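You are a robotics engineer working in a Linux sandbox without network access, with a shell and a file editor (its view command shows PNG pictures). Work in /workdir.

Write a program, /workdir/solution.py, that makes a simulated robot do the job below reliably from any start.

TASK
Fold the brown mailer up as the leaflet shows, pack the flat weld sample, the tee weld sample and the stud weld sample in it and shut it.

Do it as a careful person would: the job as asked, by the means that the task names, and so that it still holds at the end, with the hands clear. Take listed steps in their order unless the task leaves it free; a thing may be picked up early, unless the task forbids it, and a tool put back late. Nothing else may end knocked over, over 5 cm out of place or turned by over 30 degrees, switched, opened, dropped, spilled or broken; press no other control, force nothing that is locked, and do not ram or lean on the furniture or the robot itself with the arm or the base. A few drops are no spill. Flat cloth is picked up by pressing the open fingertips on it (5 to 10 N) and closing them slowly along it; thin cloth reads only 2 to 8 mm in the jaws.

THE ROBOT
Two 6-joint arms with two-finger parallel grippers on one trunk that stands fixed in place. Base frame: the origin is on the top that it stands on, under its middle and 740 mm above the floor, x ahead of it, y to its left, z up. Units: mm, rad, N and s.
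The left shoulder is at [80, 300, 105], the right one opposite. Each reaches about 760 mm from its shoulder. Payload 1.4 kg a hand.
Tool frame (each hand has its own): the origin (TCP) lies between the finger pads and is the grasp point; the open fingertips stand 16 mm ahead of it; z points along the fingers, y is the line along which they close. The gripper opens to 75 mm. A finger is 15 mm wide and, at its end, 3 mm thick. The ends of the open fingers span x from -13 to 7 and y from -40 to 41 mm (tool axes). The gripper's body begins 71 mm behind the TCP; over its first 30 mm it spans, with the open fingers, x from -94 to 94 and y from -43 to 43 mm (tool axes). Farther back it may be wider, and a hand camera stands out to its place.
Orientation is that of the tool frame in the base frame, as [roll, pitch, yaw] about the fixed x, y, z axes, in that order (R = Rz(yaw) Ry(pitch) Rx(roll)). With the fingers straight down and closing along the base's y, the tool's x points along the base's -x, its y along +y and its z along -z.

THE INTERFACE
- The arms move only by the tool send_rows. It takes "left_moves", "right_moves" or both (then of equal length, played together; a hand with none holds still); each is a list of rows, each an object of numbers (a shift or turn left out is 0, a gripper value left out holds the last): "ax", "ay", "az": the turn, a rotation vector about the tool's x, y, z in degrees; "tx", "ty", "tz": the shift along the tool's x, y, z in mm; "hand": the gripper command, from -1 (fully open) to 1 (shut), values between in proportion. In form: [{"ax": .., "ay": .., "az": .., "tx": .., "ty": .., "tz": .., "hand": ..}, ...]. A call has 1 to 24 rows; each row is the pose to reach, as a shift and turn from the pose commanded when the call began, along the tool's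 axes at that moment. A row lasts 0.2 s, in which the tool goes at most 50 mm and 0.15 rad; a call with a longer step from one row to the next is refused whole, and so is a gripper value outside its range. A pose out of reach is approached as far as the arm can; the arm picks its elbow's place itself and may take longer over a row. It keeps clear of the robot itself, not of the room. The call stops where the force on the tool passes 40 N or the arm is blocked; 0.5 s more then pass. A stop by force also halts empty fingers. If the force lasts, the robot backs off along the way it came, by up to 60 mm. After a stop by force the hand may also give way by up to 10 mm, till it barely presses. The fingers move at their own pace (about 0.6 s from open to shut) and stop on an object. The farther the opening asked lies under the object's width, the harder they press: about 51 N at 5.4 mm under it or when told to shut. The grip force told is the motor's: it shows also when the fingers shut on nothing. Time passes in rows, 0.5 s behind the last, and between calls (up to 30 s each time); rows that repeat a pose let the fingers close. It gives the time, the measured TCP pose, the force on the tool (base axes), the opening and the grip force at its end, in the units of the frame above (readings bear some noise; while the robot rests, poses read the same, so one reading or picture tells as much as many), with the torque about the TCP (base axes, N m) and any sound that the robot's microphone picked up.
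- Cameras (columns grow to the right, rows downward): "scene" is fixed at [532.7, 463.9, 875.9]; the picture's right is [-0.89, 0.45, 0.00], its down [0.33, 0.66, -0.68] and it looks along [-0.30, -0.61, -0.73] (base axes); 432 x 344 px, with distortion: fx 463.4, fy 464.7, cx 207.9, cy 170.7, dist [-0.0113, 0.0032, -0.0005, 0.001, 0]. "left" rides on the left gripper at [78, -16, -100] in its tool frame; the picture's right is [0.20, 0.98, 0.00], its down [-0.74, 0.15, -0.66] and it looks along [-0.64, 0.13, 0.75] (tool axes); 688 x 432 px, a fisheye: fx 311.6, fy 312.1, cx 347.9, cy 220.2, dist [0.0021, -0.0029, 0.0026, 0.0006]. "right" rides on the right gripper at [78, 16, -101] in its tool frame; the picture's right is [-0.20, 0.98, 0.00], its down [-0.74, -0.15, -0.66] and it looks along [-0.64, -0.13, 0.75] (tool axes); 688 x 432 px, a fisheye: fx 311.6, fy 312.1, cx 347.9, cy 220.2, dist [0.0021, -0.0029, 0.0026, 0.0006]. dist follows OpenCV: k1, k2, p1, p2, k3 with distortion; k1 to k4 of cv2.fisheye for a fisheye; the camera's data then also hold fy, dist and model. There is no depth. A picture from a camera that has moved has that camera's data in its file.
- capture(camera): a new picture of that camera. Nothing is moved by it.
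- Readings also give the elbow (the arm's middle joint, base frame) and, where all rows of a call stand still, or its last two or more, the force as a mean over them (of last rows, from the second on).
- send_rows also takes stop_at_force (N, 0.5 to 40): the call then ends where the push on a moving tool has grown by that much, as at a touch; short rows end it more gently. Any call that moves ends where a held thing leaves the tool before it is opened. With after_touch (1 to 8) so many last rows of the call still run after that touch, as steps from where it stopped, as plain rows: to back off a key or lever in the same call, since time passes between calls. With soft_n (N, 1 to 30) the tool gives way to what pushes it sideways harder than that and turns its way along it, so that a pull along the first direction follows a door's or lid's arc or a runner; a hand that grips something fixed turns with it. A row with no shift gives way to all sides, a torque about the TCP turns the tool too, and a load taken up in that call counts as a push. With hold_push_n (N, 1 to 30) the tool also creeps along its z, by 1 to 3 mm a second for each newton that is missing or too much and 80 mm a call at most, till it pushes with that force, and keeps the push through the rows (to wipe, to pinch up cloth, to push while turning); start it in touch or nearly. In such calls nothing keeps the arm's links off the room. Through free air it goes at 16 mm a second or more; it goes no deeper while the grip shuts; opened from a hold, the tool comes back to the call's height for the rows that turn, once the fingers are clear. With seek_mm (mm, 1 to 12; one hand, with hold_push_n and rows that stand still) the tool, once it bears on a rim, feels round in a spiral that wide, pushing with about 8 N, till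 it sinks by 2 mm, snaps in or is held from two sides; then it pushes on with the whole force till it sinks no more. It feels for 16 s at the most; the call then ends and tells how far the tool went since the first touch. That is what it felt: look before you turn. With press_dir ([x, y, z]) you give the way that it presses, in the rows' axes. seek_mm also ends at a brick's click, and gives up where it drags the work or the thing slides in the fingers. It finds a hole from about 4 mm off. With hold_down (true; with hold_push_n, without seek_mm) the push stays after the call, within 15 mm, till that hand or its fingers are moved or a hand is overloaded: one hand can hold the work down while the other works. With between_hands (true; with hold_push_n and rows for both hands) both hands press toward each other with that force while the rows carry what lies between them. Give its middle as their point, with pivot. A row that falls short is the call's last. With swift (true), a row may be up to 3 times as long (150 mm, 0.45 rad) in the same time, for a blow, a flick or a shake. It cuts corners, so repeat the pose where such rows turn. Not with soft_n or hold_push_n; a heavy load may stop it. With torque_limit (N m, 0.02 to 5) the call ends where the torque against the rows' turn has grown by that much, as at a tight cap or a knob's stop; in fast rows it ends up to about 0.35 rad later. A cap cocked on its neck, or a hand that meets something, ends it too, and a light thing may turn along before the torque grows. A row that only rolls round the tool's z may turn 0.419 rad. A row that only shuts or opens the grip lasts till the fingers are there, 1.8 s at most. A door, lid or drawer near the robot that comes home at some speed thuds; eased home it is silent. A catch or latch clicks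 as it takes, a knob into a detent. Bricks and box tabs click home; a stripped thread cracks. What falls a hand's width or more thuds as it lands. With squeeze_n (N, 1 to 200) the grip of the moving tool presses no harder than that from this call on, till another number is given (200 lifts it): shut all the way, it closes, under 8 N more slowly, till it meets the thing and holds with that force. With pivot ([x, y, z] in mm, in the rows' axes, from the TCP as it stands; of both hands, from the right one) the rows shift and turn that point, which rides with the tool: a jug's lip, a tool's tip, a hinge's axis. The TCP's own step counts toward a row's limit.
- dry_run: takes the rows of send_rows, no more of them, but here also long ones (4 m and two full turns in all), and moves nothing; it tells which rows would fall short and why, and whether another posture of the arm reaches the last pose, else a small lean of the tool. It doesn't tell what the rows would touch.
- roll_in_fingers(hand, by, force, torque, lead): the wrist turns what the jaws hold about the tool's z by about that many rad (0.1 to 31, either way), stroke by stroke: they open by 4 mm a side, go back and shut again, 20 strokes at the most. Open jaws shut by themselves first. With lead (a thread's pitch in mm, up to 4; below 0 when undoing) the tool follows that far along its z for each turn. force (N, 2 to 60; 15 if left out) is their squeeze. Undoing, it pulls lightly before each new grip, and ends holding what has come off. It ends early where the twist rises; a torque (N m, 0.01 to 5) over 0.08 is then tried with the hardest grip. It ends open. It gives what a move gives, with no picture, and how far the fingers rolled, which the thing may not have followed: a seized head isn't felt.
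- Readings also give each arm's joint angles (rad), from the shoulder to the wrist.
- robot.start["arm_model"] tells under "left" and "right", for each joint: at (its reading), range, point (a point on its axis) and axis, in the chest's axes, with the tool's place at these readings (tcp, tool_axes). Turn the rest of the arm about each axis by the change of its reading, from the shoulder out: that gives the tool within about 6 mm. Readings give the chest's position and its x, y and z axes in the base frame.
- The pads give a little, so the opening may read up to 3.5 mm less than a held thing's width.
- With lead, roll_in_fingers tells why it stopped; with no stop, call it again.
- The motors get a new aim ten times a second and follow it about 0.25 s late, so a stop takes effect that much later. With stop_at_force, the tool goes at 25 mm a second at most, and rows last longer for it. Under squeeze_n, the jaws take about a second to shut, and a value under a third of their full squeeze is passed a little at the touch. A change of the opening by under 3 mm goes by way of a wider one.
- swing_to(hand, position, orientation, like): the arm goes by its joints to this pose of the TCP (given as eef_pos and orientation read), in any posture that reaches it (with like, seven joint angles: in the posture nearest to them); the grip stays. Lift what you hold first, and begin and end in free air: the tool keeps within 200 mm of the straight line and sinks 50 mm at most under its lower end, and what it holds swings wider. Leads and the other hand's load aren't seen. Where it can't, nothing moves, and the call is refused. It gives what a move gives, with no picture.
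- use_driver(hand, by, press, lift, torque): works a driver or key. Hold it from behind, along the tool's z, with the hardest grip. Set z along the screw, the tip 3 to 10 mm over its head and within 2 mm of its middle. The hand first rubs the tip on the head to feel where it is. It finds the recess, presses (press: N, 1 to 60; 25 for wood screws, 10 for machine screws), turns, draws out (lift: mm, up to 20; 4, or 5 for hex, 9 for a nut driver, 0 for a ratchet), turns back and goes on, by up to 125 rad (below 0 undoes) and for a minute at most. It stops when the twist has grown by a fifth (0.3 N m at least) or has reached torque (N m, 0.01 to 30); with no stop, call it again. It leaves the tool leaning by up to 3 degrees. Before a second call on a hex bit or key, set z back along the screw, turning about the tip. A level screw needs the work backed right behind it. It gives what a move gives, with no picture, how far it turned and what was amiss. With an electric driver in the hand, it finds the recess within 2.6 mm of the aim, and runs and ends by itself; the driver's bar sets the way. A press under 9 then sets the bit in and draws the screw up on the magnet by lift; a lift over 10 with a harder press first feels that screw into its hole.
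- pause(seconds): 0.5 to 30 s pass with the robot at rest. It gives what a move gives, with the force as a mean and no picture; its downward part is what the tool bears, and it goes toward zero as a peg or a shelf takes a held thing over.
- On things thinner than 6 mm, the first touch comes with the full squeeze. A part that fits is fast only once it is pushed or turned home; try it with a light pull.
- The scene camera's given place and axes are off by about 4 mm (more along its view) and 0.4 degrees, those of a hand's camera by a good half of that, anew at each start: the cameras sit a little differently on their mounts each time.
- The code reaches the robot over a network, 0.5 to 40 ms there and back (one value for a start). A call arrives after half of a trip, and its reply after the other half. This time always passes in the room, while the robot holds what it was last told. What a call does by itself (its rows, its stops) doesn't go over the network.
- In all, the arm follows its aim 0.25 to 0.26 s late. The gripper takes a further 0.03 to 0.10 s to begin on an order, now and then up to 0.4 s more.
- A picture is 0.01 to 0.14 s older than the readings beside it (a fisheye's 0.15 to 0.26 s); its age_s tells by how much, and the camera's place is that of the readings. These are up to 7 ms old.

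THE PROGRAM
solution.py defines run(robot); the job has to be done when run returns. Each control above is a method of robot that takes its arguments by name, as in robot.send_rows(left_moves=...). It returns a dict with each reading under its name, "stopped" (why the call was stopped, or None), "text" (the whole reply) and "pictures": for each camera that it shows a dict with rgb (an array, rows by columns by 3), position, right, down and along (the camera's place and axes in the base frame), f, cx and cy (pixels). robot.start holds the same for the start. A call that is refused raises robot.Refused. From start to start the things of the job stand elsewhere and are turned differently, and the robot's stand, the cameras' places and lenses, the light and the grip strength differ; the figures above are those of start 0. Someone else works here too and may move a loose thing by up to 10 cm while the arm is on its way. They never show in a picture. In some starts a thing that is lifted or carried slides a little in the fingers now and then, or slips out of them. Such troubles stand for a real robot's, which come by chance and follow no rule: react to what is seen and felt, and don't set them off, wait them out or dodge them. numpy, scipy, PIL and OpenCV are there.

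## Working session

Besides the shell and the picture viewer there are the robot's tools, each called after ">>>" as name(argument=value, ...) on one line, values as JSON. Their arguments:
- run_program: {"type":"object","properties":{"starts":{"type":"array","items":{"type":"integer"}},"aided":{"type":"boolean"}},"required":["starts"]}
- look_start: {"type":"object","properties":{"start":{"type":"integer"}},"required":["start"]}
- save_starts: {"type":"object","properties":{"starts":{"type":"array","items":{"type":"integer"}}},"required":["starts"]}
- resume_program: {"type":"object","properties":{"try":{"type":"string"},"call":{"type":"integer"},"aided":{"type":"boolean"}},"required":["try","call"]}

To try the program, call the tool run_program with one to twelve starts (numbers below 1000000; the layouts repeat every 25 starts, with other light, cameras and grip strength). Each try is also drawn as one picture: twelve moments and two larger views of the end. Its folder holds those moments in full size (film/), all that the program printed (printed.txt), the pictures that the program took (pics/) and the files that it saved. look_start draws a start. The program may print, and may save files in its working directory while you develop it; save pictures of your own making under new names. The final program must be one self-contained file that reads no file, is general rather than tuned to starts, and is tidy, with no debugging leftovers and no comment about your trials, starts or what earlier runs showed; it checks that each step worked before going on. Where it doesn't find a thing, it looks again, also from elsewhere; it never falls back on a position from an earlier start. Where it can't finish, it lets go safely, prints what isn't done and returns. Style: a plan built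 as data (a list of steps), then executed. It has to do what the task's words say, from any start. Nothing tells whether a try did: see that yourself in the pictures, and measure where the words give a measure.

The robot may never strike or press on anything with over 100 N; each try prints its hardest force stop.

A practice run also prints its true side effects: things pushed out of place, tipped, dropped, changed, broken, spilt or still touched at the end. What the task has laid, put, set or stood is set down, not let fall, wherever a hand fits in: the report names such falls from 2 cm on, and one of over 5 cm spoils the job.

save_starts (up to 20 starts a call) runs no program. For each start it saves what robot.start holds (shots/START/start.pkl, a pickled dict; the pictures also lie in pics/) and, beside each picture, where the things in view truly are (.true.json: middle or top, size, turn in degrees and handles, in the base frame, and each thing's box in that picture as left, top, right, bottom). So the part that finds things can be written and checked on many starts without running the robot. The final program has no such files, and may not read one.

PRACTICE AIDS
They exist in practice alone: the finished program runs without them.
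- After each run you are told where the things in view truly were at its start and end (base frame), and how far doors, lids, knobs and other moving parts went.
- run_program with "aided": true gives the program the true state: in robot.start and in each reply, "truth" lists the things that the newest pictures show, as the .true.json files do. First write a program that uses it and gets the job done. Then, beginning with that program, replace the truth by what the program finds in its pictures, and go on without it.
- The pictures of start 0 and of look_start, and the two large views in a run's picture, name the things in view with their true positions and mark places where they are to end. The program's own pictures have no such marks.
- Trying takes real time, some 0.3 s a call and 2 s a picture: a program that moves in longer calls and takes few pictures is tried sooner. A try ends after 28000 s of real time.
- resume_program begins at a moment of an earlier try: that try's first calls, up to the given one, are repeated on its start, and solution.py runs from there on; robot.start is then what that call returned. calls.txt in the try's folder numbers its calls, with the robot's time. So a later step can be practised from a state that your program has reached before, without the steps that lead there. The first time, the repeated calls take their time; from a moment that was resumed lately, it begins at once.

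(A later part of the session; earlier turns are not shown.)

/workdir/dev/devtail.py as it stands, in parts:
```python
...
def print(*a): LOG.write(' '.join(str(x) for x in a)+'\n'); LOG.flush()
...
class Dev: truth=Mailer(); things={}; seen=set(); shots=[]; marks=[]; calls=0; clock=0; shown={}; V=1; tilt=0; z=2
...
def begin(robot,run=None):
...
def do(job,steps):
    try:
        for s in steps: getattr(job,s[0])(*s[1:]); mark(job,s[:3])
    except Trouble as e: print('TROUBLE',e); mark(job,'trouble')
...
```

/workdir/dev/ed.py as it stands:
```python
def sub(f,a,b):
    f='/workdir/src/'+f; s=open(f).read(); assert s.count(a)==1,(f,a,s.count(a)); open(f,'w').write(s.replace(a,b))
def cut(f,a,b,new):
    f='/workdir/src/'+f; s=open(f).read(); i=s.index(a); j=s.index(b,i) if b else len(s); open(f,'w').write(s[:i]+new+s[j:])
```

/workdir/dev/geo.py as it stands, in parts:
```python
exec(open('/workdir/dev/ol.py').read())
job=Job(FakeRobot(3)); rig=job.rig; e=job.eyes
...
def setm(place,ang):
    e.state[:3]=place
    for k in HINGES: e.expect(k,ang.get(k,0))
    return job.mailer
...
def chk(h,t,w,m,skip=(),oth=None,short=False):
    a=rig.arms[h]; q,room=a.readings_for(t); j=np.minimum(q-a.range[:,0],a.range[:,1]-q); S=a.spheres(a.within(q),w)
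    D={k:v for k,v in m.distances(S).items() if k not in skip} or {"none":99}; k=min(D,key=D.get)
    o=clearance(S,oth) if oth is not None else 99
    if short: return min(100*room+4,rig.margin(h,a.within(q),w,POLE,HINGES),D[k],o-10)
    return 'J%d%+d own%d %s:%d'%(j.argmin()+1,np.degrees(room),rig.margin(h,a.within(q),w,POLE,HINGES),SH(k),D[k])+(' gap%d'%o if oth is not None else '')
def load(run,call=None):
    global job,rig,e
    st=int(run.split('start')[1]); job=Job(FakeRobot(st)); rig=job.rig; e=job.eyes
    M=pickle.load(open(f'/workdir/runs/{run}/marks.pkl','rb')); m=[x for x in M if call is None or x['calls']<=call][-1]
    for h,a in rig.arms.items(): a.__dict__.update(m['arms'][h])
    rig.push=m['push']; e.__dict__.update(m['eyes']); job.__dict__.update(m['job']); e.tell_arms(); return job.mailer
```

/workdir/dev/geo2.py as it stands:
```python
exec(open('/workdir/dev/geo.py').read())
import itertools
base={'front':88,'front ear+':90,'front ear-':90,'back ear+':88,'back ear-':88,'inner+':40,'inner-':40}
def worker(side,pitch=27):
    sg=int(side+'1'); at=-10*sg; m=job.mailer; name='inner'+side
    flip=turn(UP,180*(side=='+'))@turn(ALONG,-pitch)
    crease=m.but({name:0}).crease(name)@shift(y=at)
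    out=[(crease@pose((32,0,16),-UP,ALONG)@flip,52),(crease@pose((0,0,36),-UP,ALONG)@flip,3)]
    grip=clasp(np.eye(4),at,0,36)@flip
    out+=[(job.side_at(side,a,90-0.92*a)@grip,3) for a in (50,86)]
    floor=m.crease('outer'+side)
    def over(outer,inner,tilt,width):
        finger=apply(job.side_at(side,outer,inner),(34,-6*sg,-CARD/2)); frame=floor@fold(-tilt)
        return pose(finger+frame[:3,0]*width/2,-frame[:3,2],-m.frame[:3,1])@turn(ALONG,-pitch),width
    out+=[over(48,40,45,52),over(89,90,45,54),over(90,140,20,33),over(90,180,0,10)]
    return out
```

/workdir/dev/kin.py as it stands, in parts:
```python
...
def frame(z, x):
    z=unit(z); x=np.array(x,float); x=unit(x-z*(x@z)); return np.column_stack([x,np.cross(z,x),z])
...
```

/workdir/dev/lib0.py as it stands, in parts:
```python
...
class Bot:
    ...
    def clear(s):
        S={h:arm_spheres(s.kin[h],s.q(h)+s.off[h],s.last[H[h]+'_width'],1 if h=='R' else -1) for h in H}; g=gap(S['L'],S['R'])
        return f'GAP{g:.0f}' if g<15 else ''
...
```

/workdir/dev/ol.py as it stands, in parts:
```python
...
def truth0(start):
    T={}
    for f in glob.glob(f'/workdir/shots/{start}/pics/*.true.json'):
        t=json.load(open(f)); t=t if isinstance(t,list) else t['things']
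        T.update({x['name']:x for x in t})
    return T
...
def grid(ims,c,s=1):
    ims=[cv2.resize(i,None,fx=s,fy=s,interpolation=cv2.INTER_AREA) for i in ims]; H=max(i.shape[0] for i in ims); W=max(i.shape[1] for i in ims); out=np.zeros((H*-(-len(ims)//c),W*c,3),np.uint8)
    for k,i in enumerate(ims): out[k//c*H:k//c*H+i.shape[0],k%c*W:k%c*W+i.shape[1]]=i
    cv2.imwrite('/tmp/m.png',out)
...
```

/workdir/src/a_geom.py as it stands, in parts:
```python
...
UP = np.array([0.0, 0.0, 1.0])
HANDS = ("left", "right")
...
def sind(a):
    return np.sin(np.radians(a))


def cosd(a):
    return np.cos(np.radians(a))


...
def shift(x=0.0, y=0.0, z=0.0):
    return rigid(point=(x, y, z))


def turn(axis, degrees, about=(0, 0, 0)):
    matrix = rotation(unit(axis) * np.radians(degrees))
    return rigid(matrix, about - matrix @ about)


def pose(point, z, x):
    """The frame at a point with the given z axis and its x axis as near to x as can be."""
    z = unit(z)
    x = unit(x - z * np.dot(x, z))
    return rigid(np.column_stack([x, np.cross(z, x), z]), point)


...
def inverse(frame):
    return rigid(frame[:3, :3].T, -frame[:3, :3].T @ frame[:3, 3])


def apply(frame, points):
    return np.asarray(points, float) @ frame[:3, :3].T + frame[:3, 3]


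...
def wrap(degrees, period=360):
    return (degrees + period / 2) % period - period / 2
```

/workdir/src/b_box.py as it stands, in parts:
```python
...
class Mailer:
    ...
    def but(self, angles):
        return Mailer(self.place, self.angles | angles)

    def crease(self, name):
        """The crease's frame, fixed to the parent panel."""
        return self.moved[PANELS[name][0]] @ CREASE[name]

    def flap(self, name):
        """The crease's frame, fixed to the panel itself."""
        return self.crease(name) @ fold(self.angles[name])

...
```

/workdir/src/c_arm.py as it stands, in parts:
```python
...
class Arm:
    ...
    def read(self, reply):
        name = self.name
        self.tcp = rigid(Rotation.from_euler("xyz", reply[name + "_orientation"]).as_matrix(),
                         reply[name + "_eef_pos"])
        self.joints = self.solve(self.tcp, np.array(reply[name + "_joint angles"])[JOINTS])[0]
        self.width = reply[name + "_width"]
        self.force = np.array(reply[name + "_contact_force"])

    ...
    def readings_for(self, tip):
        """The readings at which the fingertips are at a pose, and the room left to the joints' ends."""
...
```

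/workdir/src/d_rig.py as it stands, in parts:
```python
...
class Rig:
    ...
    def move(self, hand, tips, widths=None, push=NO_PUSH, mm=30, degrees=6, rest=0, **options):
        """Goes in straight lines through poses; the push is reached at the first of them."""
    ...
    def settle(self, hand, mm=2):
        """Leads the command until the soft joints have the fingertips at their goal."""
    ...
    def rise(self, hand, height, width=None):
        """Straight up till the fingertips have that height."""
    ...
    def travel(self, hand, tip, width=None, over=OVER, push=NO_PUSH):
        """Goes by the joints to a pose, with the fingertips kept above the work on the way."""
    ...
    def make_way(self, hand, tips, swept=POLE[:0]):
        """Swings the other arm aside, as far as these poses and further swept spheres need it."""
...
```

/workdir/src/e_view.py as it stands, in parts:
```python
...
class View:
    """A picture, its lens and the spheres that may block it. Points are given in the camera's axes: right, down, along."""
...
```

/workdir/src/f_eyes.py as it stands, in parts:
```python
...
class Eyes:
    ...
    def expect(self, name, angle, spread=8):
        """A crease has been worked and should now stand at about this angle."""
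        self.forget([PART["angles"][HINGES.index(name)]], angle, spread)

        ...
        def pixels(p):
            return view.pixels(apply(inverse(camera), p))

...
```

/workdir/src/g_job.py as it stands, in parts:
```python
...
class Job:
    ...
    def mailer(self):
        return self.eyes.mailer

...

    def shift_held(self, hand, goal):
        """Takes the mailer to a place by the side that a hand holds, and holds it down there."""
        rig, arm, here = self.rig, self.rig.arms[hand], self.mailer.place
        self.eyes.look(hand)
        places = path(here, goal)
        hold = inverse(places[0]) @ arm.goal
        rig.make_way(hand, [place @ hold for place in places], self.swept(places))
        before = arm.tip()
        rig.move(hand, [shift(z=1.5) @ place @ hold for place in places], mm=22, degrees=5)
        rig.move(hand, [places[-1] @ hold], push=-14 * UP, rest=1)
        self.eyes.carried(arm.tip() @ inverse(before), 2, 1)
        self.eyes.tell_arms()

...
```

```bash
cd /workdir; python3 - <<'E'
exec(open('dev/ed.py').read())
sub('g_job.py','''    def shift_held(self''','''    def seat(self, hand, side):
        """Bears down on a rolled side with the closed fingertips, so that its tab clicks into the slot."""
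        rig, out = self.rig, np.array([int(side + "1"), 0.0, 0.0])
        tip = self.mailer.frame @ pose(81 * out + (0, -8, 63), -UP * cosd(8) - out * sind(8), -out)
        rig.make_way(hand, [tip])
        rig.travel(hand, shift(z=20) @ tip, 0, over=110)
        rig.settle(hand)
        rig.sounds.clear()
        rig.move(hand, [shift(z=4) @ tip], mm=8)
        for force in (10, 18, 26):
            rig.move(hand, [tip], push=-force * UP, mm=2, rest=2)
        rig.rise(hand, 100)
        for name, angle in (("top", 84), ("inner", 96)):
            self.eyes.expect(name + side, angle, 2)

    def shift_held(self''')
E
cat > /tmp/e1.py <<'E'
def run(robot):
    job=begin(robot,'049_start15'); Dev.V=2
    job.eyes.expect('back ear+',90,2)
    do(job,[('seat','right','+'),('fold_wing','right','+'),('fold_wing','left','-'),('drag',(240,0,290)),('shut','right','+')])
E
dev/mk2 < /tmp/e1.py; dev/fake2 15 049 523
```

```text
532 ('seat', 'right', '+') t=915 pics=0 {'gap': 261, 'pole': 92, 'table': 71, 'short': 0}
538 ('fold_wing', 'right', '+') t=938 pics=2 {'gap': 280, 'pole': 210, 'table': 81, 'short': 0}
543 ('fold_wing', 'left', '-') t=963 pics=4 {'gap': 191, 'pole': 211, 'table': 81, 'short': 0}
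553 ('drag', (240, 0, 290)) t=980 pics=5 {'gap': 148, 'pole': 93, 'table': 72, 'short': 0}
565 ('shut', 'right', '+') t=1017 pics=7 {'gap': 167, 'pole': 88, 'table': 62, 'short': 0}
```

>>> resume_program(try="049_start15", call=523, aided=true)

```text
start 15: the program ran to its end; ended at 947 s after 24 calls; force stops 0; side effects: none; picture: runs/050_start15/film.png
truly, at the start (base frame, mm): brown mailer middle [292.0, 229.0, 2.0], turned 105.0 degrees; flat weld sample middle [313.0, 585.0, 9.0], turned 17.0 degrees; brown mailer inside top [288.0, 228.0, 3.0], turned 105.0 degrees; tee weld sample middle [203.0, 625.0, 9.0], turned -74.0 degrees; stud weld sample middle [-4.0, 506.0, 11.0], turned -16.0 degrees; brown mailer front wall middle [371.0, 251.0, 2.0], turned to 0.0 degrees (shut 90.0, open 0.0); brown mailer right front ear middle [342.0, 354.0, 2.0], turned to -0.0 degrees (shut 90.0, open 0.0); brown mailer right outer wall middle [261.0, 344.0, 2.0], turned to -0.0 degrees (shut 90.0, open 0.0); brown mailer left front ear middle [398.0, 147.0, 2.0], turned to -0.0 degrees (shut 90.0, open 0.0); brown mailer right wall top middle [252.0, 377.0, 2.0], turned to -0.0 degrees (shut 90.0, open 0.0); brown mailer right inner wall middle [243.0, 408.0, 2.0], turned to -0.0 degrees (shut 90.0, open 0.0); brown mailer left outer wall middle [324.0, 114.0, 2.0], turned to -0.0 degrees (shut 90.0, open 0.0); brown mailer back wall middle [213.0, 207.0, 2.0], turned to -0.0 degrees (shut 90.0, open 0.0); brown mailer right back ear middle [186.0, 312.0, 2.0], turned to 0.0 degrees (shut 90.0, open 0.0); brown mailer left wall top middle [333.0, 82.0, 2.0], turned to -0.0 degrees (shut 90.0, open 0.0); brown mailer left back ear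 middle [243.0, 104.0, 2.0], turned to 0.0 degrees (shut 90.0, open 0.0)
truly, at the end (base frame, mm): brown mailer middle [237.0, 21.0, 2.0], turned -102.0 degrees; flat weld sample middle [313.0, 585.0, 9.0], turned 17.0 degrees; brown mailer inside top [241.0, 20.0, 3.0], turned -102.0 degrees; tee weld sample middle [203.0, 625.0, 9.0], turned -74.0 degrees; stud weld sample middle [-4.0, 506.0, 11.0], turned -16.0 degrees; brown mailer right lid wing middle [281.0, -90.0, 112.0], turned to 1.5 degrees (shut 90.0, open 0.0); brown mailer tuck flap middle [311.0, 6.0, 188.0], turned to 0.0 degrees (shut 90.0, open 0.0); brown mailer lid middle [302.0, 7.0, 112.0], turned to 0.9 degrees (shut 90.0, open 0.0); brown mailer right wall top middle [220.0, -63.0, 63.0], turned to 80.5 degrees (shut 90.0, open 0.0); brown mailer right back ear middle [252.0, -69.0, 33.0], turned to 89.7 degrees (shut 90.0, open 0.0); brown mailer right outer wall middle [219.0, -66.0, 32.0], turned to 89.6 degrees (shut 90.0, open 0.0); brown mailer right inner wall middle [221.0, -59.0, 34.0], turned to 98.7 degrees (shut 90.0, open 0.0); brown mailer left lid wing middle [321.0, 105.0, 112.0], turned to 0.8 degrees (shut 90.0, open 0.0); brown mailer back wall middle [292.0, 10.0, 32.0], turned to 82.1 degrees (shut 90.0, open 0.0); brown mailer right front ear middle [191.0, -57.0, 31.0], turned to 89.4 degrees (shut 90.0, open 0.0); brown mailer left wall top middle [254.0, 104.0, 63.0], turned to 80.9 degrees (shut 90.0, open 0.0)
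truly, parts that move: brown mailer front wall turns from 90 (shut) to 0 (open) degrees: 0 at the start, 0 to 88.2 on the way, 87.9 at the end; brown mailer right front ear turns from 90 (shut) to 0 (open) degrees: -0 at the start, -0 to 108.7 on the way, 89.4 at the end; brown mailer right outer wall turns from 90 (shut) to 0 (open) degrees: -0 at the start, -1.1 to 91 on the way, 89.6 at the end; brown mailer left front ear turns from 90 (shut) to 0 (open) degrees: -0 at the start, -0 to 92.3 on the way, 89.4 at the end; brown mailer right wall top turns from 90 (shut) to 0 (open) degrees: -0 at the start, -2.7 to 80.5 on the way, 80.5 at the end; brown mailer right inner wall turns from 90 (shut) to 0 (open) degrees: -0 at the start, -0 to 106.2 on the way, 98.7 at the end; brown mailer left outer wall turns from 90 (shut) to 0 (open) degrees: -0 at the start, -0 to 90.5 on the way, 89.6 at the end; brown mailer back wall turns from 90 (shut) to 0 (open) degrees: -0 at the start, -0 to 89.3 on the way, 82.1 at the end
```

```bash
cd /workdir; dev/s 40
```

```text
--- 050_start15
524 r 94,-23,110 e -2,-1,-1 F 0,1,-2 w30.4 
525 r 84,-9,110 e 0,2,0 F 2,-3,-2 w0.0 
526 r 84,-9,83 e 2,-3,1 F 1,1,2 w0.0 
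527 r 84,-9,83 e 0,1,0 F 0,0,3 w0.0 
528 r 84,-9,67 e 0,1,1 F 0,0,1 w0.0 
529 r 84,-9,63 e 3,1,-1 F 0,1,13 w0.0 top+=80 inner+=100 
530 r 84,-9,63 e 4,-1,-2 F 0,1,21 w0.0 
 [('heard', 'click')]
531 r 84,-9,63 e 6,-2,-6 F 1,-1,20 w0.0 
532 r 84,-9,71 e 0,3,-2 F 0,0,-3 w0.0 
533 r 84,-9,100 e -2,6,-1 F 1,0,-3 w0.0 
== 533 ('seat', 'right', '+') t=916
534 r 84,-9,130 e -1,4,-2 F -1,1,-2 w0.0 
535 r 149,99,137 e 2,-2,-4 F -2,-4,1 w36.0 M260,6,-88 
537 look r 218/267 d -1,0,0 front ear+:94/89 top+:84/80 inner+:96/99 
538 r 149,100,137 e 0,-1,-1 F -1,-3,-1 w36.0 
539 r 48,95,115 e 0,-3,2 F 2,-5,0 w22.4 M237,21,-102 
541 r 85,101,115 e -1,1,0 F -1,-6,-1 w35.6 
542 r 130,118,152 e -2,5,0 F 0,-6,0 w35.6 
544 look r FAILED 95/331 d 22,-15,14 wing+:86/2 front ear+:94/89 top+:84/80 inner+:96/99 
545 r 130,118,202 e -1,4,-1 F 0,2,-2 w35.6 
547 look r FAILED 102/384 d 22,-15,14 wing+:86/2 front ear+:94/89 top+:84/80 inner+:96/99 
TROUBLE the mailer isn't where it was
== 547 trouble t=947
```

View /workdir/runs/050_start15/film.png

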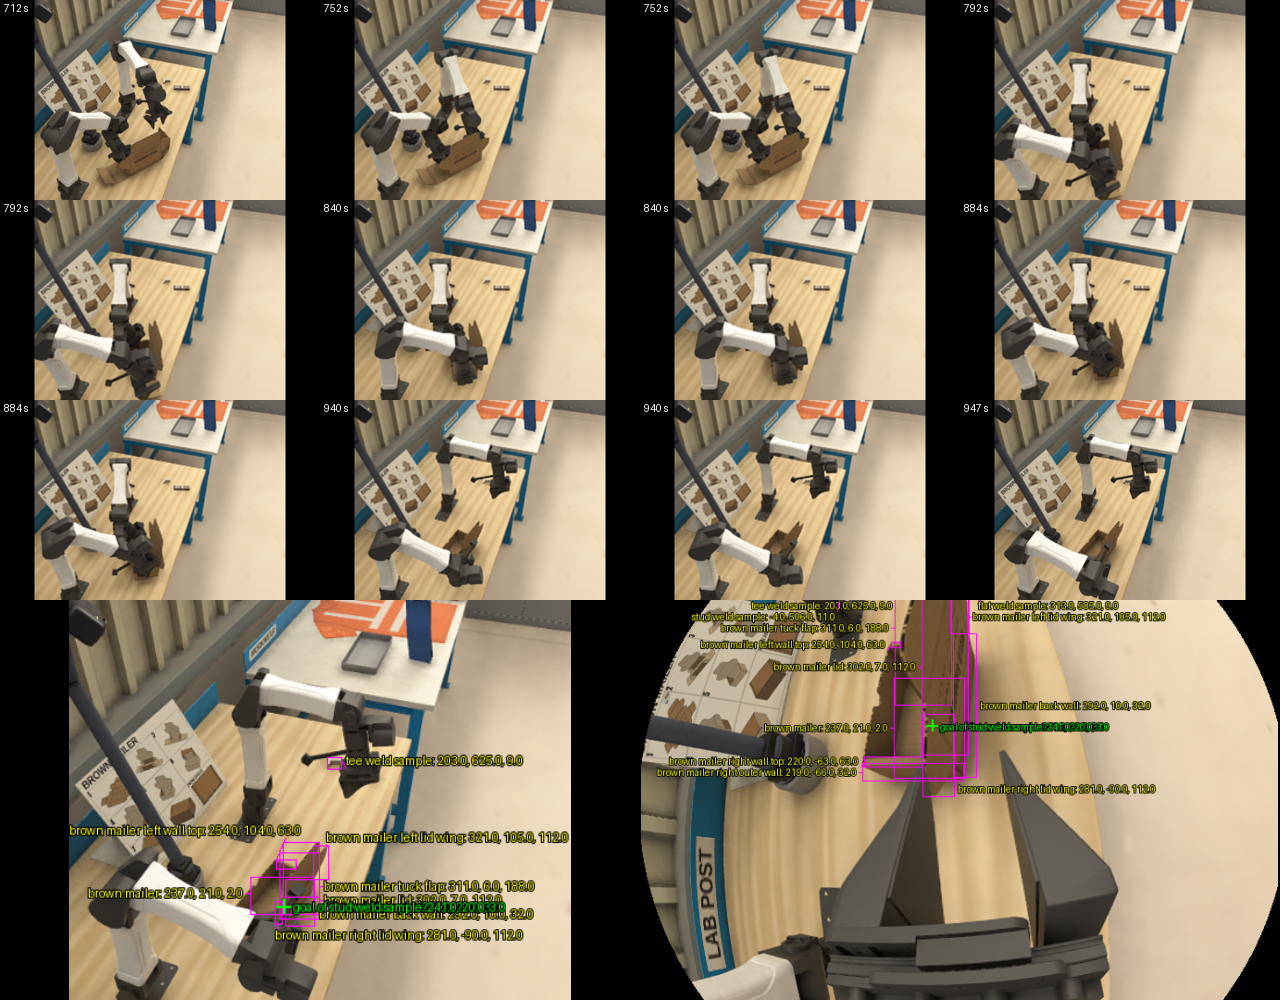

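```bash
cd /workdir
cat > /tmp/s1.py <<'E'
exec(open('/workdir/dev/geo2.py').read())
B={'front':88,'back':84,'lid':0}
for s in '+-': B.update({'front ear'+s:90,'back ear'+s:90,'outer'+s:90,'top'+s:81,'inner'+s:99})
def hold(m,name,a,r,y,lean,facing):
    # lean: from along the crease (0) to toward the crease (90); sign of y-direction by lean sign
    f=m.but({name:a}).flap(name); sg=np.sign(lean) or 1
    z=np.array([-sind(abs(lean)),-sg*cosd(lean),0]); x=facing*np.array([cosd(lean),-sg*sind(abs(lean)),0])
    return f@pose((r,y,0),z,x)
def ev(h,m,name,angs,r,y,lean,facing,verbose=False):
    out=[]
    for a in angs:
        t=hold(m,name,a,r,y,lean,facing); mm=m.but({name:a}); rig.mailer=mm
        out.append(chk(h,t,3,mm,(name,),short=not verbose))
        if not verbose and out[-1]<-15: return out[-1]
    return out if verbose else min(out)
if __name__=='__main__':
  m=setm((0,0,0),B)
  print({n:(m.crease(n)[:3,1].round(1)) for n in('tuck','wing+','wing-')})
  for place in [(255,60,308),(265,30,290),(268,0,270),(255,0,320)]:
    m=setm(place,B); R=[]
    for h in HANDS:
      for s in (1,-1):
        for lean in (10,25,40,55):
          for facing in (1,-1):
            R.append((round(ev(h,m,'tuck',(0,45,90,120,138),33,54*s,lean*s,facing)),h,s,lean,facing))
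    print(place,sorted(R)[::-1][:4])
E
python3 /tmp/s1.py
```

```text
{'tuck': array([-1.,  0.,  0.]), 'wing+': array([0. , 0.1, 1. ]), 'wing-': array([ 0. , -0.1, -1. ])}
(255, 60, 308) [(-27, 'left', 1, 10, -1), (-34, 'left', 1, 55, -1), (-37, 'right', -1, 25, 1), (-195, 'right', -1, 40, 1)]
(265, 30, 290) [(-19, 'left', 1, 55, 1), (-22, 'right', -1, 10, -1), (-22, 'left', 1, 40, 1), (-27, 'right', -1, 55, -1)]
(268, 0, 270) [(-26, 'right', -1, 25, 1), (-27, 'left', 1, 25, 1), (-68, 'left', 1, 10, 1), (-79, 'right', -1, 10, 1)]
(255, 0, 320) [(-24, 'left', 1, 10, -1), (-26, 'left', 1, 40, -1), (-206, 'left', 1, 55, -1), (-784, 'left', 1, 25, -1)]
```

```bash
cd /workdir; cat > /tmp/s2.py <<'E'
__name__='x'; exec(open('/tmp/s1.py').read())
m=setm((255,60,308),B)
for lean,facing in((10,-1),(25,-1),(40,-1),(25,1),(40,1)):
    print(lean,facing,ev('left',m,'tuck',(0,45,90,120,138),33,54,lean,facing,True))
a=rig.arms['left']; print(np.degrees(a.range), np.degrees(a.home))
for ang in (0,45,90,138): print(np.degrees(a.readings_for(hold(m,'tuck',ang,33,54,25,-1))[0]),np.degrees(a.readings_for(hold(m,'tuck',ang,33,54,25,1))[0]))
E
python3 /tmp/s2.py
```

```text
10 -1 ['J3+24 own46 lid:29', 'J3+16 own55 lid:29', 'J3-2 own17 lid:37', 'J3-18 own52 lid:62', 'J3-22 own22 lid:67']
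25 -1 ['J3+28 own54 lid:30', 'J3+28 own47 lid:30', 'J3+1 own40 lid:27', 'J4-489 own60 front:3', 'J4-1366 own62 front:-6']
40 -1 ['J4+28 own63 lid:30', 'J3+28 own55 lid:30', 'J5+12 own35 lid:28', 'J5-160 own-12 outer-:-11', 'J4-2153 own50 front:-18']
25 1 ['J6-582 own56 lid:19', 'J6-18 own33 lid:19', 'J3-2 own0 wing-:20', 'J2-22 own3 wing-:17', 'J2-149 own14 wing-:30']
40 1 ['J6-348 own63 lid:26', 'J6-279 own61 lid:22', 'J6-1028 own13 lid:45', 'J2-214 own27 lid:64', 'J3-693 own19 wing-:44']
[[-148.   173. ]
 [ -88.   118. ]
 [  25.8  175. ]
 [ -88.    88. ]
 [   2.   178. ]
 [-118.   118. ]] [ 0.2 24.5 77.8 77.4 89.4  0.6]
[ 12.1 -43.9 134.3  31.8  51.8 -14.3] [ -7.6 -49.  149.4  40.5  34.5 140.9]
[ 61.6 -57.  146.8  21.1 114.2 -31.9] [ 27.7 -74.3 162.8  20.7  82.3 136. ]
[ 86.4 -47.5 173.2 -30.  149.2 -78.6] [ 46.6 -90.3 177.3   5.5 109.4  97.1]
[  74.5    4.6  190.3 -111.8  131.6 -131.3] [  33.1 -110.9  193.4   -8.7   90.    51.2]
```

```bash
cd /workdir; cat > /tmp/s2.py <<'E'
__name__='x'; exec(open('/tmp/s1.py').read())
import sys
def ev2(h,m,seq,r,y,lean,facing):
    out=99
    for lid,a in seq:
        mm=m.but({'lid':lid,'tuck':a}); t=hold(mm,'tuck',a,r,y,lean,facing); rig.mailer=mm
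        q,room=rig.arms[h].readings_for(t)
        if room<-0.05: return -99
        out=min(out,chk(h,t,3,mm,('tuck',),short=True))
        if out<0: break
    return out
R=[]
for x in (250,285):
  for y in (-90,-45,0,45):
    for yaw in range(220,350,15):
      m=setm((x,y,yaw),B)
      for lean in (5,20):
        for facing in (1,-1):
          for back in (0,-15):
            v=ev2('left',m,((back,138),(0,0),(back/2,90)),33,54,lean,facing)
            if v>0: R.append((round(v),x,y,yaw,lean,facing,back))
for r in sorted(R)[::-1][:30]: print(r)
E
time python3 /tmp/s2.py
```

```text
real	0m2.321s
user	0m2.507s
sys	0m0.016s
```

```bash
cd /workdir; cat > /tmp/s2.py <<'E'
__name__='x'; exec(open('/tmp/s1.py').read())
import sys
def ev2(h,m,seq,r,y,lean,facing):
    out=99
    for lid,a in seq:
        mm=m.but({'lid':lid,'tuck':a}); t=hold(mm,'tuck',a,r,y,lean,facing); rig.mailer=mm
        q,room=rig.arms[h].readings_for(t)
        if room<-0.15: return -99
        out=min(out,chk(h,t,3,mm,('tuck',),short=True))
        if out<-10: break
    return out
R=[]
for x in (240,285):
  for y in (-200,-150,-100,-50,0,50):
    for yaw in range(0,360,15):
      m=setm((x,y,yaw),B)
      for s in (1,-1):
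       for lean in (5,20):
        for facing in (1,-1):
          for back in (0,-15):
            v=ev2('left',m,((back,135),(0,0),(back/2,90)),33,54*s,lean*s,facing)
            if v>-10: R.append((round(v),x,y,yaw,s,lean,facing,back))
for r in sorted(R)[::-1][:40]: print(r)
E
time python3 /tmp/s2.py
```

```text
(7, 285, -200, 255, 1, 20, -1, -15)
(2, 285, -200, 270, 1, 20, -1, -15)
(2, 285, -200, 150, -1, 20, -1, -15)
(2, 285, -200, 135, -1, 20, -1, -15)
(1, 285, -200, 300, 1, 20, -1, -15)
(1, 240, -200, 255, 1, 20, -1, -15)
(0, 285, -100, 270, 1, 5, -1, -15)
(0, 285, -150, 315, 1, 5, -1, -15)
(0, 285, -150, 300, 1, 5, -1, -15)
(0, 285, -150, 285, 1, 5, -1, -15)
(0, 285, -150, 270, 1, 5, -1, -15)
(0, 285, -150, 165, -1, 20, -1, -15)
(0, 285, -150, 135, -1, 5, -1, -15)
(0, 285, -150, 120, -1, 5, -1, -15)
(0, 285, -150, 105, -1, 5, -1, -15)
(0, 285, -200, 315, 1, 5, -1, -15)
(0, 285, -200, 300, 1, 5, -1, -15)
(0, 285, -200, 285, 1, 20, -1, -15)
(0, 285, -200, 285, 1, 5, -1, -15)
(0, 285, -200, 270, 1, 5, -1, -15)
(0, 285, -200, 255, 1, 5, -1, -15)
(0, 285, -200, 135, -1, 5, -1, -15)
(0, 285, -200, 120, -1, 5, -1, -15)
(0, 285, -200, 105, -1, 5, -1, -15)
(0, 285, -200, 90, -1, 5, -1, -15)
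(0, 240, -150, 270, 1, 5, -1, -15)
(0, 240, -150, 255, 1, 5, -1, -15)
(0, 240, -150, 120, -1, 5, -1, -15)
(0, 240, -200, 315, 1, 5, -1, -15)
(0, 240, -200, 300, 1, 5, -1, -15)
(0, 240, -200, 285, 1, 5, -1, -15)
(0, 240, -200, 270, 1, 5, -1, -15)
(0, 240, -200, 255, 1, 5, -1, -15)
(0, 240, -200, 120, -1, 5, -1, -15)
(0, 240, -200, 105, -1, 5, -1, -15)
(0, 240, -200, 90, -1, 5, -1, -15)
(-1, 285, -100, 330, 1, 5, -1, -15)
(-1, 285, -100, 315, 1, 5, -1, -15)
(-1, 285, -100, 300, 1, 5, -1, -15)
(-1, 285, -100, 135, -1, 5, -1, -15)
real	0m29.888s
user	0m30.049s
sys	0m0.024s
```

```bash
cd /workdir; cat > /tmp/s2.py <<'E'
__name__='x'; exec(open('/tmp/s1.py').read())
def evw(h,m,side,lean,facing,end=140,verbose=False):
    out=99; sg=int(side+'1'); name='wing'+side; Q=[]
    for a in (end,0,90,45,115):
        mm=m.but({name:a}); t=hold(mm,name,a,30,0,lean*sg,facing); rig.mailer=mm
        q,room=rig.arms[h].readings_for(t)
        if verbose: print(a,chk(h,t,3,mm,(name,)),np.degrees(q).round())
        elif room<-0.1: return -99
        out=min(out,chk(h,t,3,mm,(name,),short=True))
        if out<-10 and not verbose: break
    return out
R=[]
for x in (240,285):
  for y in (-150,-100,-50,0,50,100,150):
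    for yaw in range(0,360,15):
      m=setm((x,y,yaw),B)
      for side in '+-':
       for lean in (35,50):
        for facing in (1,-1):
            v=evw('left',m,side,lean,facing)
            if v>-10: R.append((round(v),x,y,yaw,side,lean,facing))
for r in sorted(R)[::-1][:30]: print(r)
r=sorted(R)[-1]; m=setm(r[1:4],B); evw('left',m,*r[4:],verbose=True)
E
time python3 /tmp/s2.py
```

```text
(3, 285, 150, 195, '+', 50, 1)
(3, 285, 100, 270, '-', 50, 1)
(3, 285, 0, 255, '-', 50, 1)
(3, 285, 0, 180, '+', 50, 1)
(3, 240, 50, 255, '-', 50, 1)
(2, 285, 50, 255, '-', 50, 1)
(2, 240, -50, 240, '-', 50, 1)
(1, 285, 100, 195, '+', 50, 1)
(1, 285, -50, 180, '+', 50, 1)
(0, 285, 50, 180, '+', 50, 1)
(-1, 240, 150, 180, '+', 50, -1)
(-3, 285, 150, 285, '-', 50, 1)
(-3, 240, 100, 270, '-', 50, 1)
(-4, 285, 150, 270, '-', 50, 1)
(-4, 240, 0, 255, '-', 50, 1)
(-5, 240, 150, 270, '-', 50, 1)
(-6, 285, 100, 180, '+', 50, 1)
(-6, 240, 100, 255, '-', 50, 1)
140 J4+1 own63 tuck:2 [  27.    7.  100.   86.   44. -101.]
0 J4+1 own30 lid:23 [ 82.   7. 101.  86. 138. 101.]
90 J3+28 own44 lid:23 [ 39. -32. 132.  42.  65. -27.]
45 J4+28 own63 lid:22 [ 73. -29. 131.  44. 121.  32.]
115 J4+27 own63 tuck:19 [ 29. -14. 119.  60.  47. -64.]
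real	0m11.828s
user	0m11.728s
sys	0m0.101s
```

```bash
cd /workdir; cat > /tmp/s3.py <<'E'
exec(open('/workdir/dev/ol.py').read())
best={}
for n in range(25):
    for f in glob.glob(f'shots/{n}/pics/*left*.true.json')+glob.glob(f'shots/{n}/pics/*right*.true.json'):
        t=json.load(open(f)); t=t if isinstance(t,list) else t['things']
        for x in t:
            if 'sample' in x['name'] and 'box' in x:
                b=x['box']; 
                if b[0]>20 and b[1]>10 and b[2]<660 and b[3]<400: best.setdefault(x['name'],[]).append(((b[2]-b[0])*(b[3]-b[1]),f,b))
print(x if 'sample' in x['name'] else [y for y in truth0(1).values() if 'sample' in y['name']])
ims=[]
for k,v in best.items():
    for _,f,b in sorted(v)[::-1][:5]:
        im=cv2.imread(f.replace('.true.json','.png')); cx,cy=int((b[0]+b[2])/2),int((b[1]+b[3])/2); r=int(max(b[2]-b[0],b[3]-b[1])*.65)
        im=cv2.copyMakeBorder(im,200,200,200,200,0)[200+cy-r:200+cy+r,200+cx-r:200+cx+r]; ims.append(cv2.resize(im,(220,220),interpolation=cv2.INTER_CUBIC))
grid(ims,5)
E
python3 /tmp/s3.py
```

```text
[{'name': 'flat weld sample', 'centre': [294.0, 95.0, 9.0], 'size': [100.0, 30.0, 18.0], 'yaw': -63.0, 'tilt': 0, 'foot_top_z': [0.0, 18.0], 'box': [43, -115, 201, 23]}, {'name': 'tee weld sample', 'centre': [208.0, 31.0, 9.0], 'size': [50.0, 44.0, 18.0], 'yaw': 153.0, 'tilt': 0, 'foot_top_z': [0.0, 18.0]}, {'name': 'stud weld sample', 'centre': [87.0, -75.0, 14.0], 'size': [58.0, 38.0, 21.0], 'yaw': 94.0, 'tilt': 0, 'foot_top_z': [3.0, 24.0]}]
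```

View /tmp/m.png

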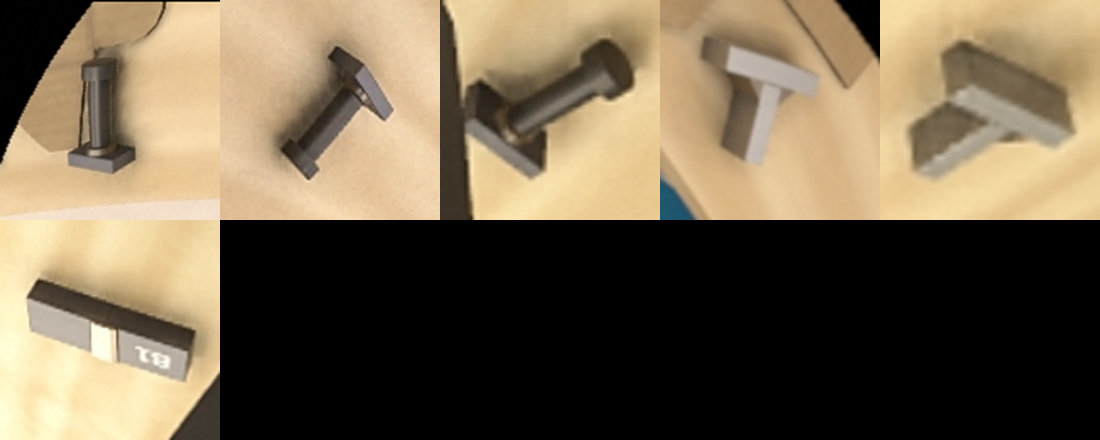

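```bash
cd /workdir; cat > /tmp/s3.py <<'E'
__name__='x'; exec(open('/tmp/s1.py').read())
sizes=set(); names=set()
for n in range(25):
    T=truth0(n); names|={k for k in T if 'mailer' not in k}; row=[]; M=T['brown mailer']
    for s in ('flat','tee','stud'):
        t=T.get(s+' weld sample')
        if not t: row.append(s+' ?'); continue
        sizes.add((s,*t['size'])); c=np.array(t['centre'][:2]); h='left' if c[1]>0 else 'right'; d=c-(60,300 if h=='left' else -300)
        yaw=t['yaw']+(90 if s=='tee' else 0); rel=wrap(yaw-np.degrees(np.arctan2(d[1],d[0])),180)
        row.append('%4d,%4d %s r%3d a%3d'%(*c,h[0],np.linalg.norm(d),rel))
    print('%2d'%n,'M%4d,%4d,%4d |'%(*M['centre'][:2],M['yaw']),' | '.join(row))
print(sizes,names)
def tipat(m,X,Y,roll): return m.frame@shift(X,Y,8)@turn((1,0,0),roll)@pose((0,0,0),-UP,np.array([-1.,0,0]))
for place in [(255,60,308),(268,0,270),(265,30,290),(265,60,270),(265,-40,270)]:
    m=setm(place,B|{'back':82}); rig.mailer=m; out=[]
    for X,Y,roll,w in((10,29,20,38),(-50,-16,0,18),(-32,-16,0,18),(22,-16,0,21)):
        t=tipat(m,X,Y,roll); out.append(chk('left',t,w,m)+' / '+chk('left',t@shift(z=-80),w,m))
    print(place,*out,sep='\n   ')
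E
python3 /tmp/s3.py
```

```text
 0 M 191,-166,  71 |  189,  89 l r247 a 35 |    8, 102 l r204 a 69 |  315,   6 l r389 a-75
 1 M 223,-222,  63 |  294,  95 l r311 a-21 |  208,  31 l r307 a-55 |   87, -75 r r226 a 10
 2 M 173,-106, 110 |  211, 122 l r233 a 56 |  225, 212 l r187 a-55 |   87,  85 l r216 a-45
 3 M 223, -50,  75 |  326, 233 l r274 a-82 |  134, 122 l r192 a-11 |   -3, 135 l r176 a 89
 4 M 256,-234, 125 |  335, 131 l r322 a 60 |  156,  86 l r234 a 49 |  115, -10 r r295 a-77
 5 M 223, 132,  87 |  232, 581 l r329 a-30 | tee ? |   51, 667 l r367 a 65
 6 M 192, 105,  65 |  175, 482 l r215 a-25 |   56, 541 l r241 a -8 |  185, 382 l r149 a-30
 7 M 179, 184,  84 |   72, 652 l r352 a-38 |  169, 505 l r232 a 19 |   65, 526 l r226 a 86
 8 M 158,-103, 103 |  208, 213 l r171 a 42 |  271,  70 l r312 a-67 |   81, 132 l r169 a 54
 9 M 243,-164,  -3 |   37, 149 l r152 a-56 |  329, 241 l r275 a-72 |  361,  51 l r390 a 26
10 M 239,-282,  84 |  291,  41 l r347 a 35 |  172, 223 l r135 a 10 |  117, -31 r r274 a 19
11 M 199,-210,  92 |  139, 166 l r155 a-10 |  262, 158 l r246 a 73 |   -3, 146 l r166 a 19
12 M 176,-178,  82 |  379, -15 r r427 a 70 |  337,  97 l r343 a 43 |  108,  84 l r221 a-63
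13 M 207, -97, 103 |  263, 112 l r276 a-21 |  363,  48 l r394 a-56 |  103,  72 l r232 a-11
14 M 184, -88, 101 |  311, 157 l r288 a 54 |  129, 152 l r163 a 72 |  178,  68 l r260 a 23
15 M 292, 229, 105 |  313, 585 l r381 a-31 |  203, 625 l r355 a-50 |   -4, 506 l r215 a 56
16 M 191,-135, 114 |  260,  54 l r317 a 58 |  184, 138 l r204 a-73 |   90,  70 l r231 a-52
17 M 256,-336, 120 |  315, -97 r r325 a 67 |  296, 118 l r298 a 51 |  235,   6 l r342 a 26
18 M 186,-169,  51 |  223,  51 l r297 a 50 |  369, -94 r r371 a-40 |  336,  87 l r348 a-88
19 M 250, 147, 122 |  106, 469 l r175 a-70 |  166, 587 l r305 a-82 |  343, 540 l r371 a-54
20 M 231, 130, 101 |  166, 580 l r299 a 54 |  175, 396 l r149 a 66 |   46, 571 l r271 a  3
21 M 266,-266,  72 |  243,  62 l r300 a-89 |   86, 148 l r154 a-42 |    7, 166 l r144 a 43
22 M 252,-297, -42 |  509,-535 r r506 a 81 |  657,-259 r r598 a-52 |  529,-352 r r471 a-57
23 M 299,-350, 119 |  275, -51 r r328 a 39 |  220, 201 l r188 a 85 |  116,  14 l r291 a 52
24 M 176, -69,  77 |  149, 211 l r125 a 47 |  322,  87 l r337 a-64 |  203, 127 l r224 a-65
{('stud', 58.0, 38.0, 21.0), ('flat', 100.0, 30.0, 18.0), ('tee', 50.0, 44.0, 18.0)} {'flat weld sample', 'stud weld sample', 'tee weld sample'}
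(255, 60, 308)
   J4+28 own63 top+:0 / J4+12 own63 front:35
   J4+28 own63 front:4 / J4+16 own63 front:35
   J4+28 own63 front:4 / J4+15 own63 front:35
   J4+28 own63 top+:1 / J4+11 own63 front:35
(268, 0, 270)
   J4+28 own63 top+:0 / J4+23 own63 front:35
   J4+28 own63 front:4 / J4+13 own63 front:36
   J4+28 own63 front:4 / J4+12 own63 front:36
   J4+24 own63 top+:2 / J4+6 own63 front:35
(265, 30, 290)
   J4+28 own63 top+:0 / J4+17 own63 front:35
   J4+28 own63 front:4 / J4+15 own63 front:35
   J4+28 own63 front:4 / J4+14 own63 front:35
   J4+26 own63 top+:1 / J4+8 own63 front:35
(265, 60, 270)
   J4+28 own63 top+:0 / J4+28 own63 front:35
   J4+28 own63 front:4 / J4+16 own63 front:35
   J4+28 own63 front:4 / J4+15 own63 front:35
   J4+28 own63 inner+:1 / J4+13 own63 front:35
(265, -40, 270)
   J4+28 own63 top+:0 / J4+18 own63 front:35
   J4+28 own63 front:4 / J4+10 own63 front:36
   J4+26 own63 front:5 / J4+8 own63 front:36
   J4+18 own63 inner+:2 / J4+0 own63 front:36
```

```bash
cd /workdir; cat > /tmp/s3.py <<'E'
exec(open('/workdir/dev/ol.py').read())
ims=[]
for n in range(25):
    st=pickle.load(open(f'shots/{n}/start.pkl','rb')); v=View(st['pictures']['scene']); im=np.ascontiguousarray(st['pictures']['scene']['rgb'][...,::-1])
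    P=v.pixels(apply(inverse(v.given),[(220,330,0),(300,330,0),(300,420,0),(220,420,0)]))
    cv2.polylines(im,[np.int32(P)],True,(0,0,255),1); cv2.putText(im,str(n),(5,25),0,0.9,(0,255,255),2); ims.append(im)
grid(ims,5,0.72)
E
python3 /tmp/s3.py
```

```text
(no output)
```

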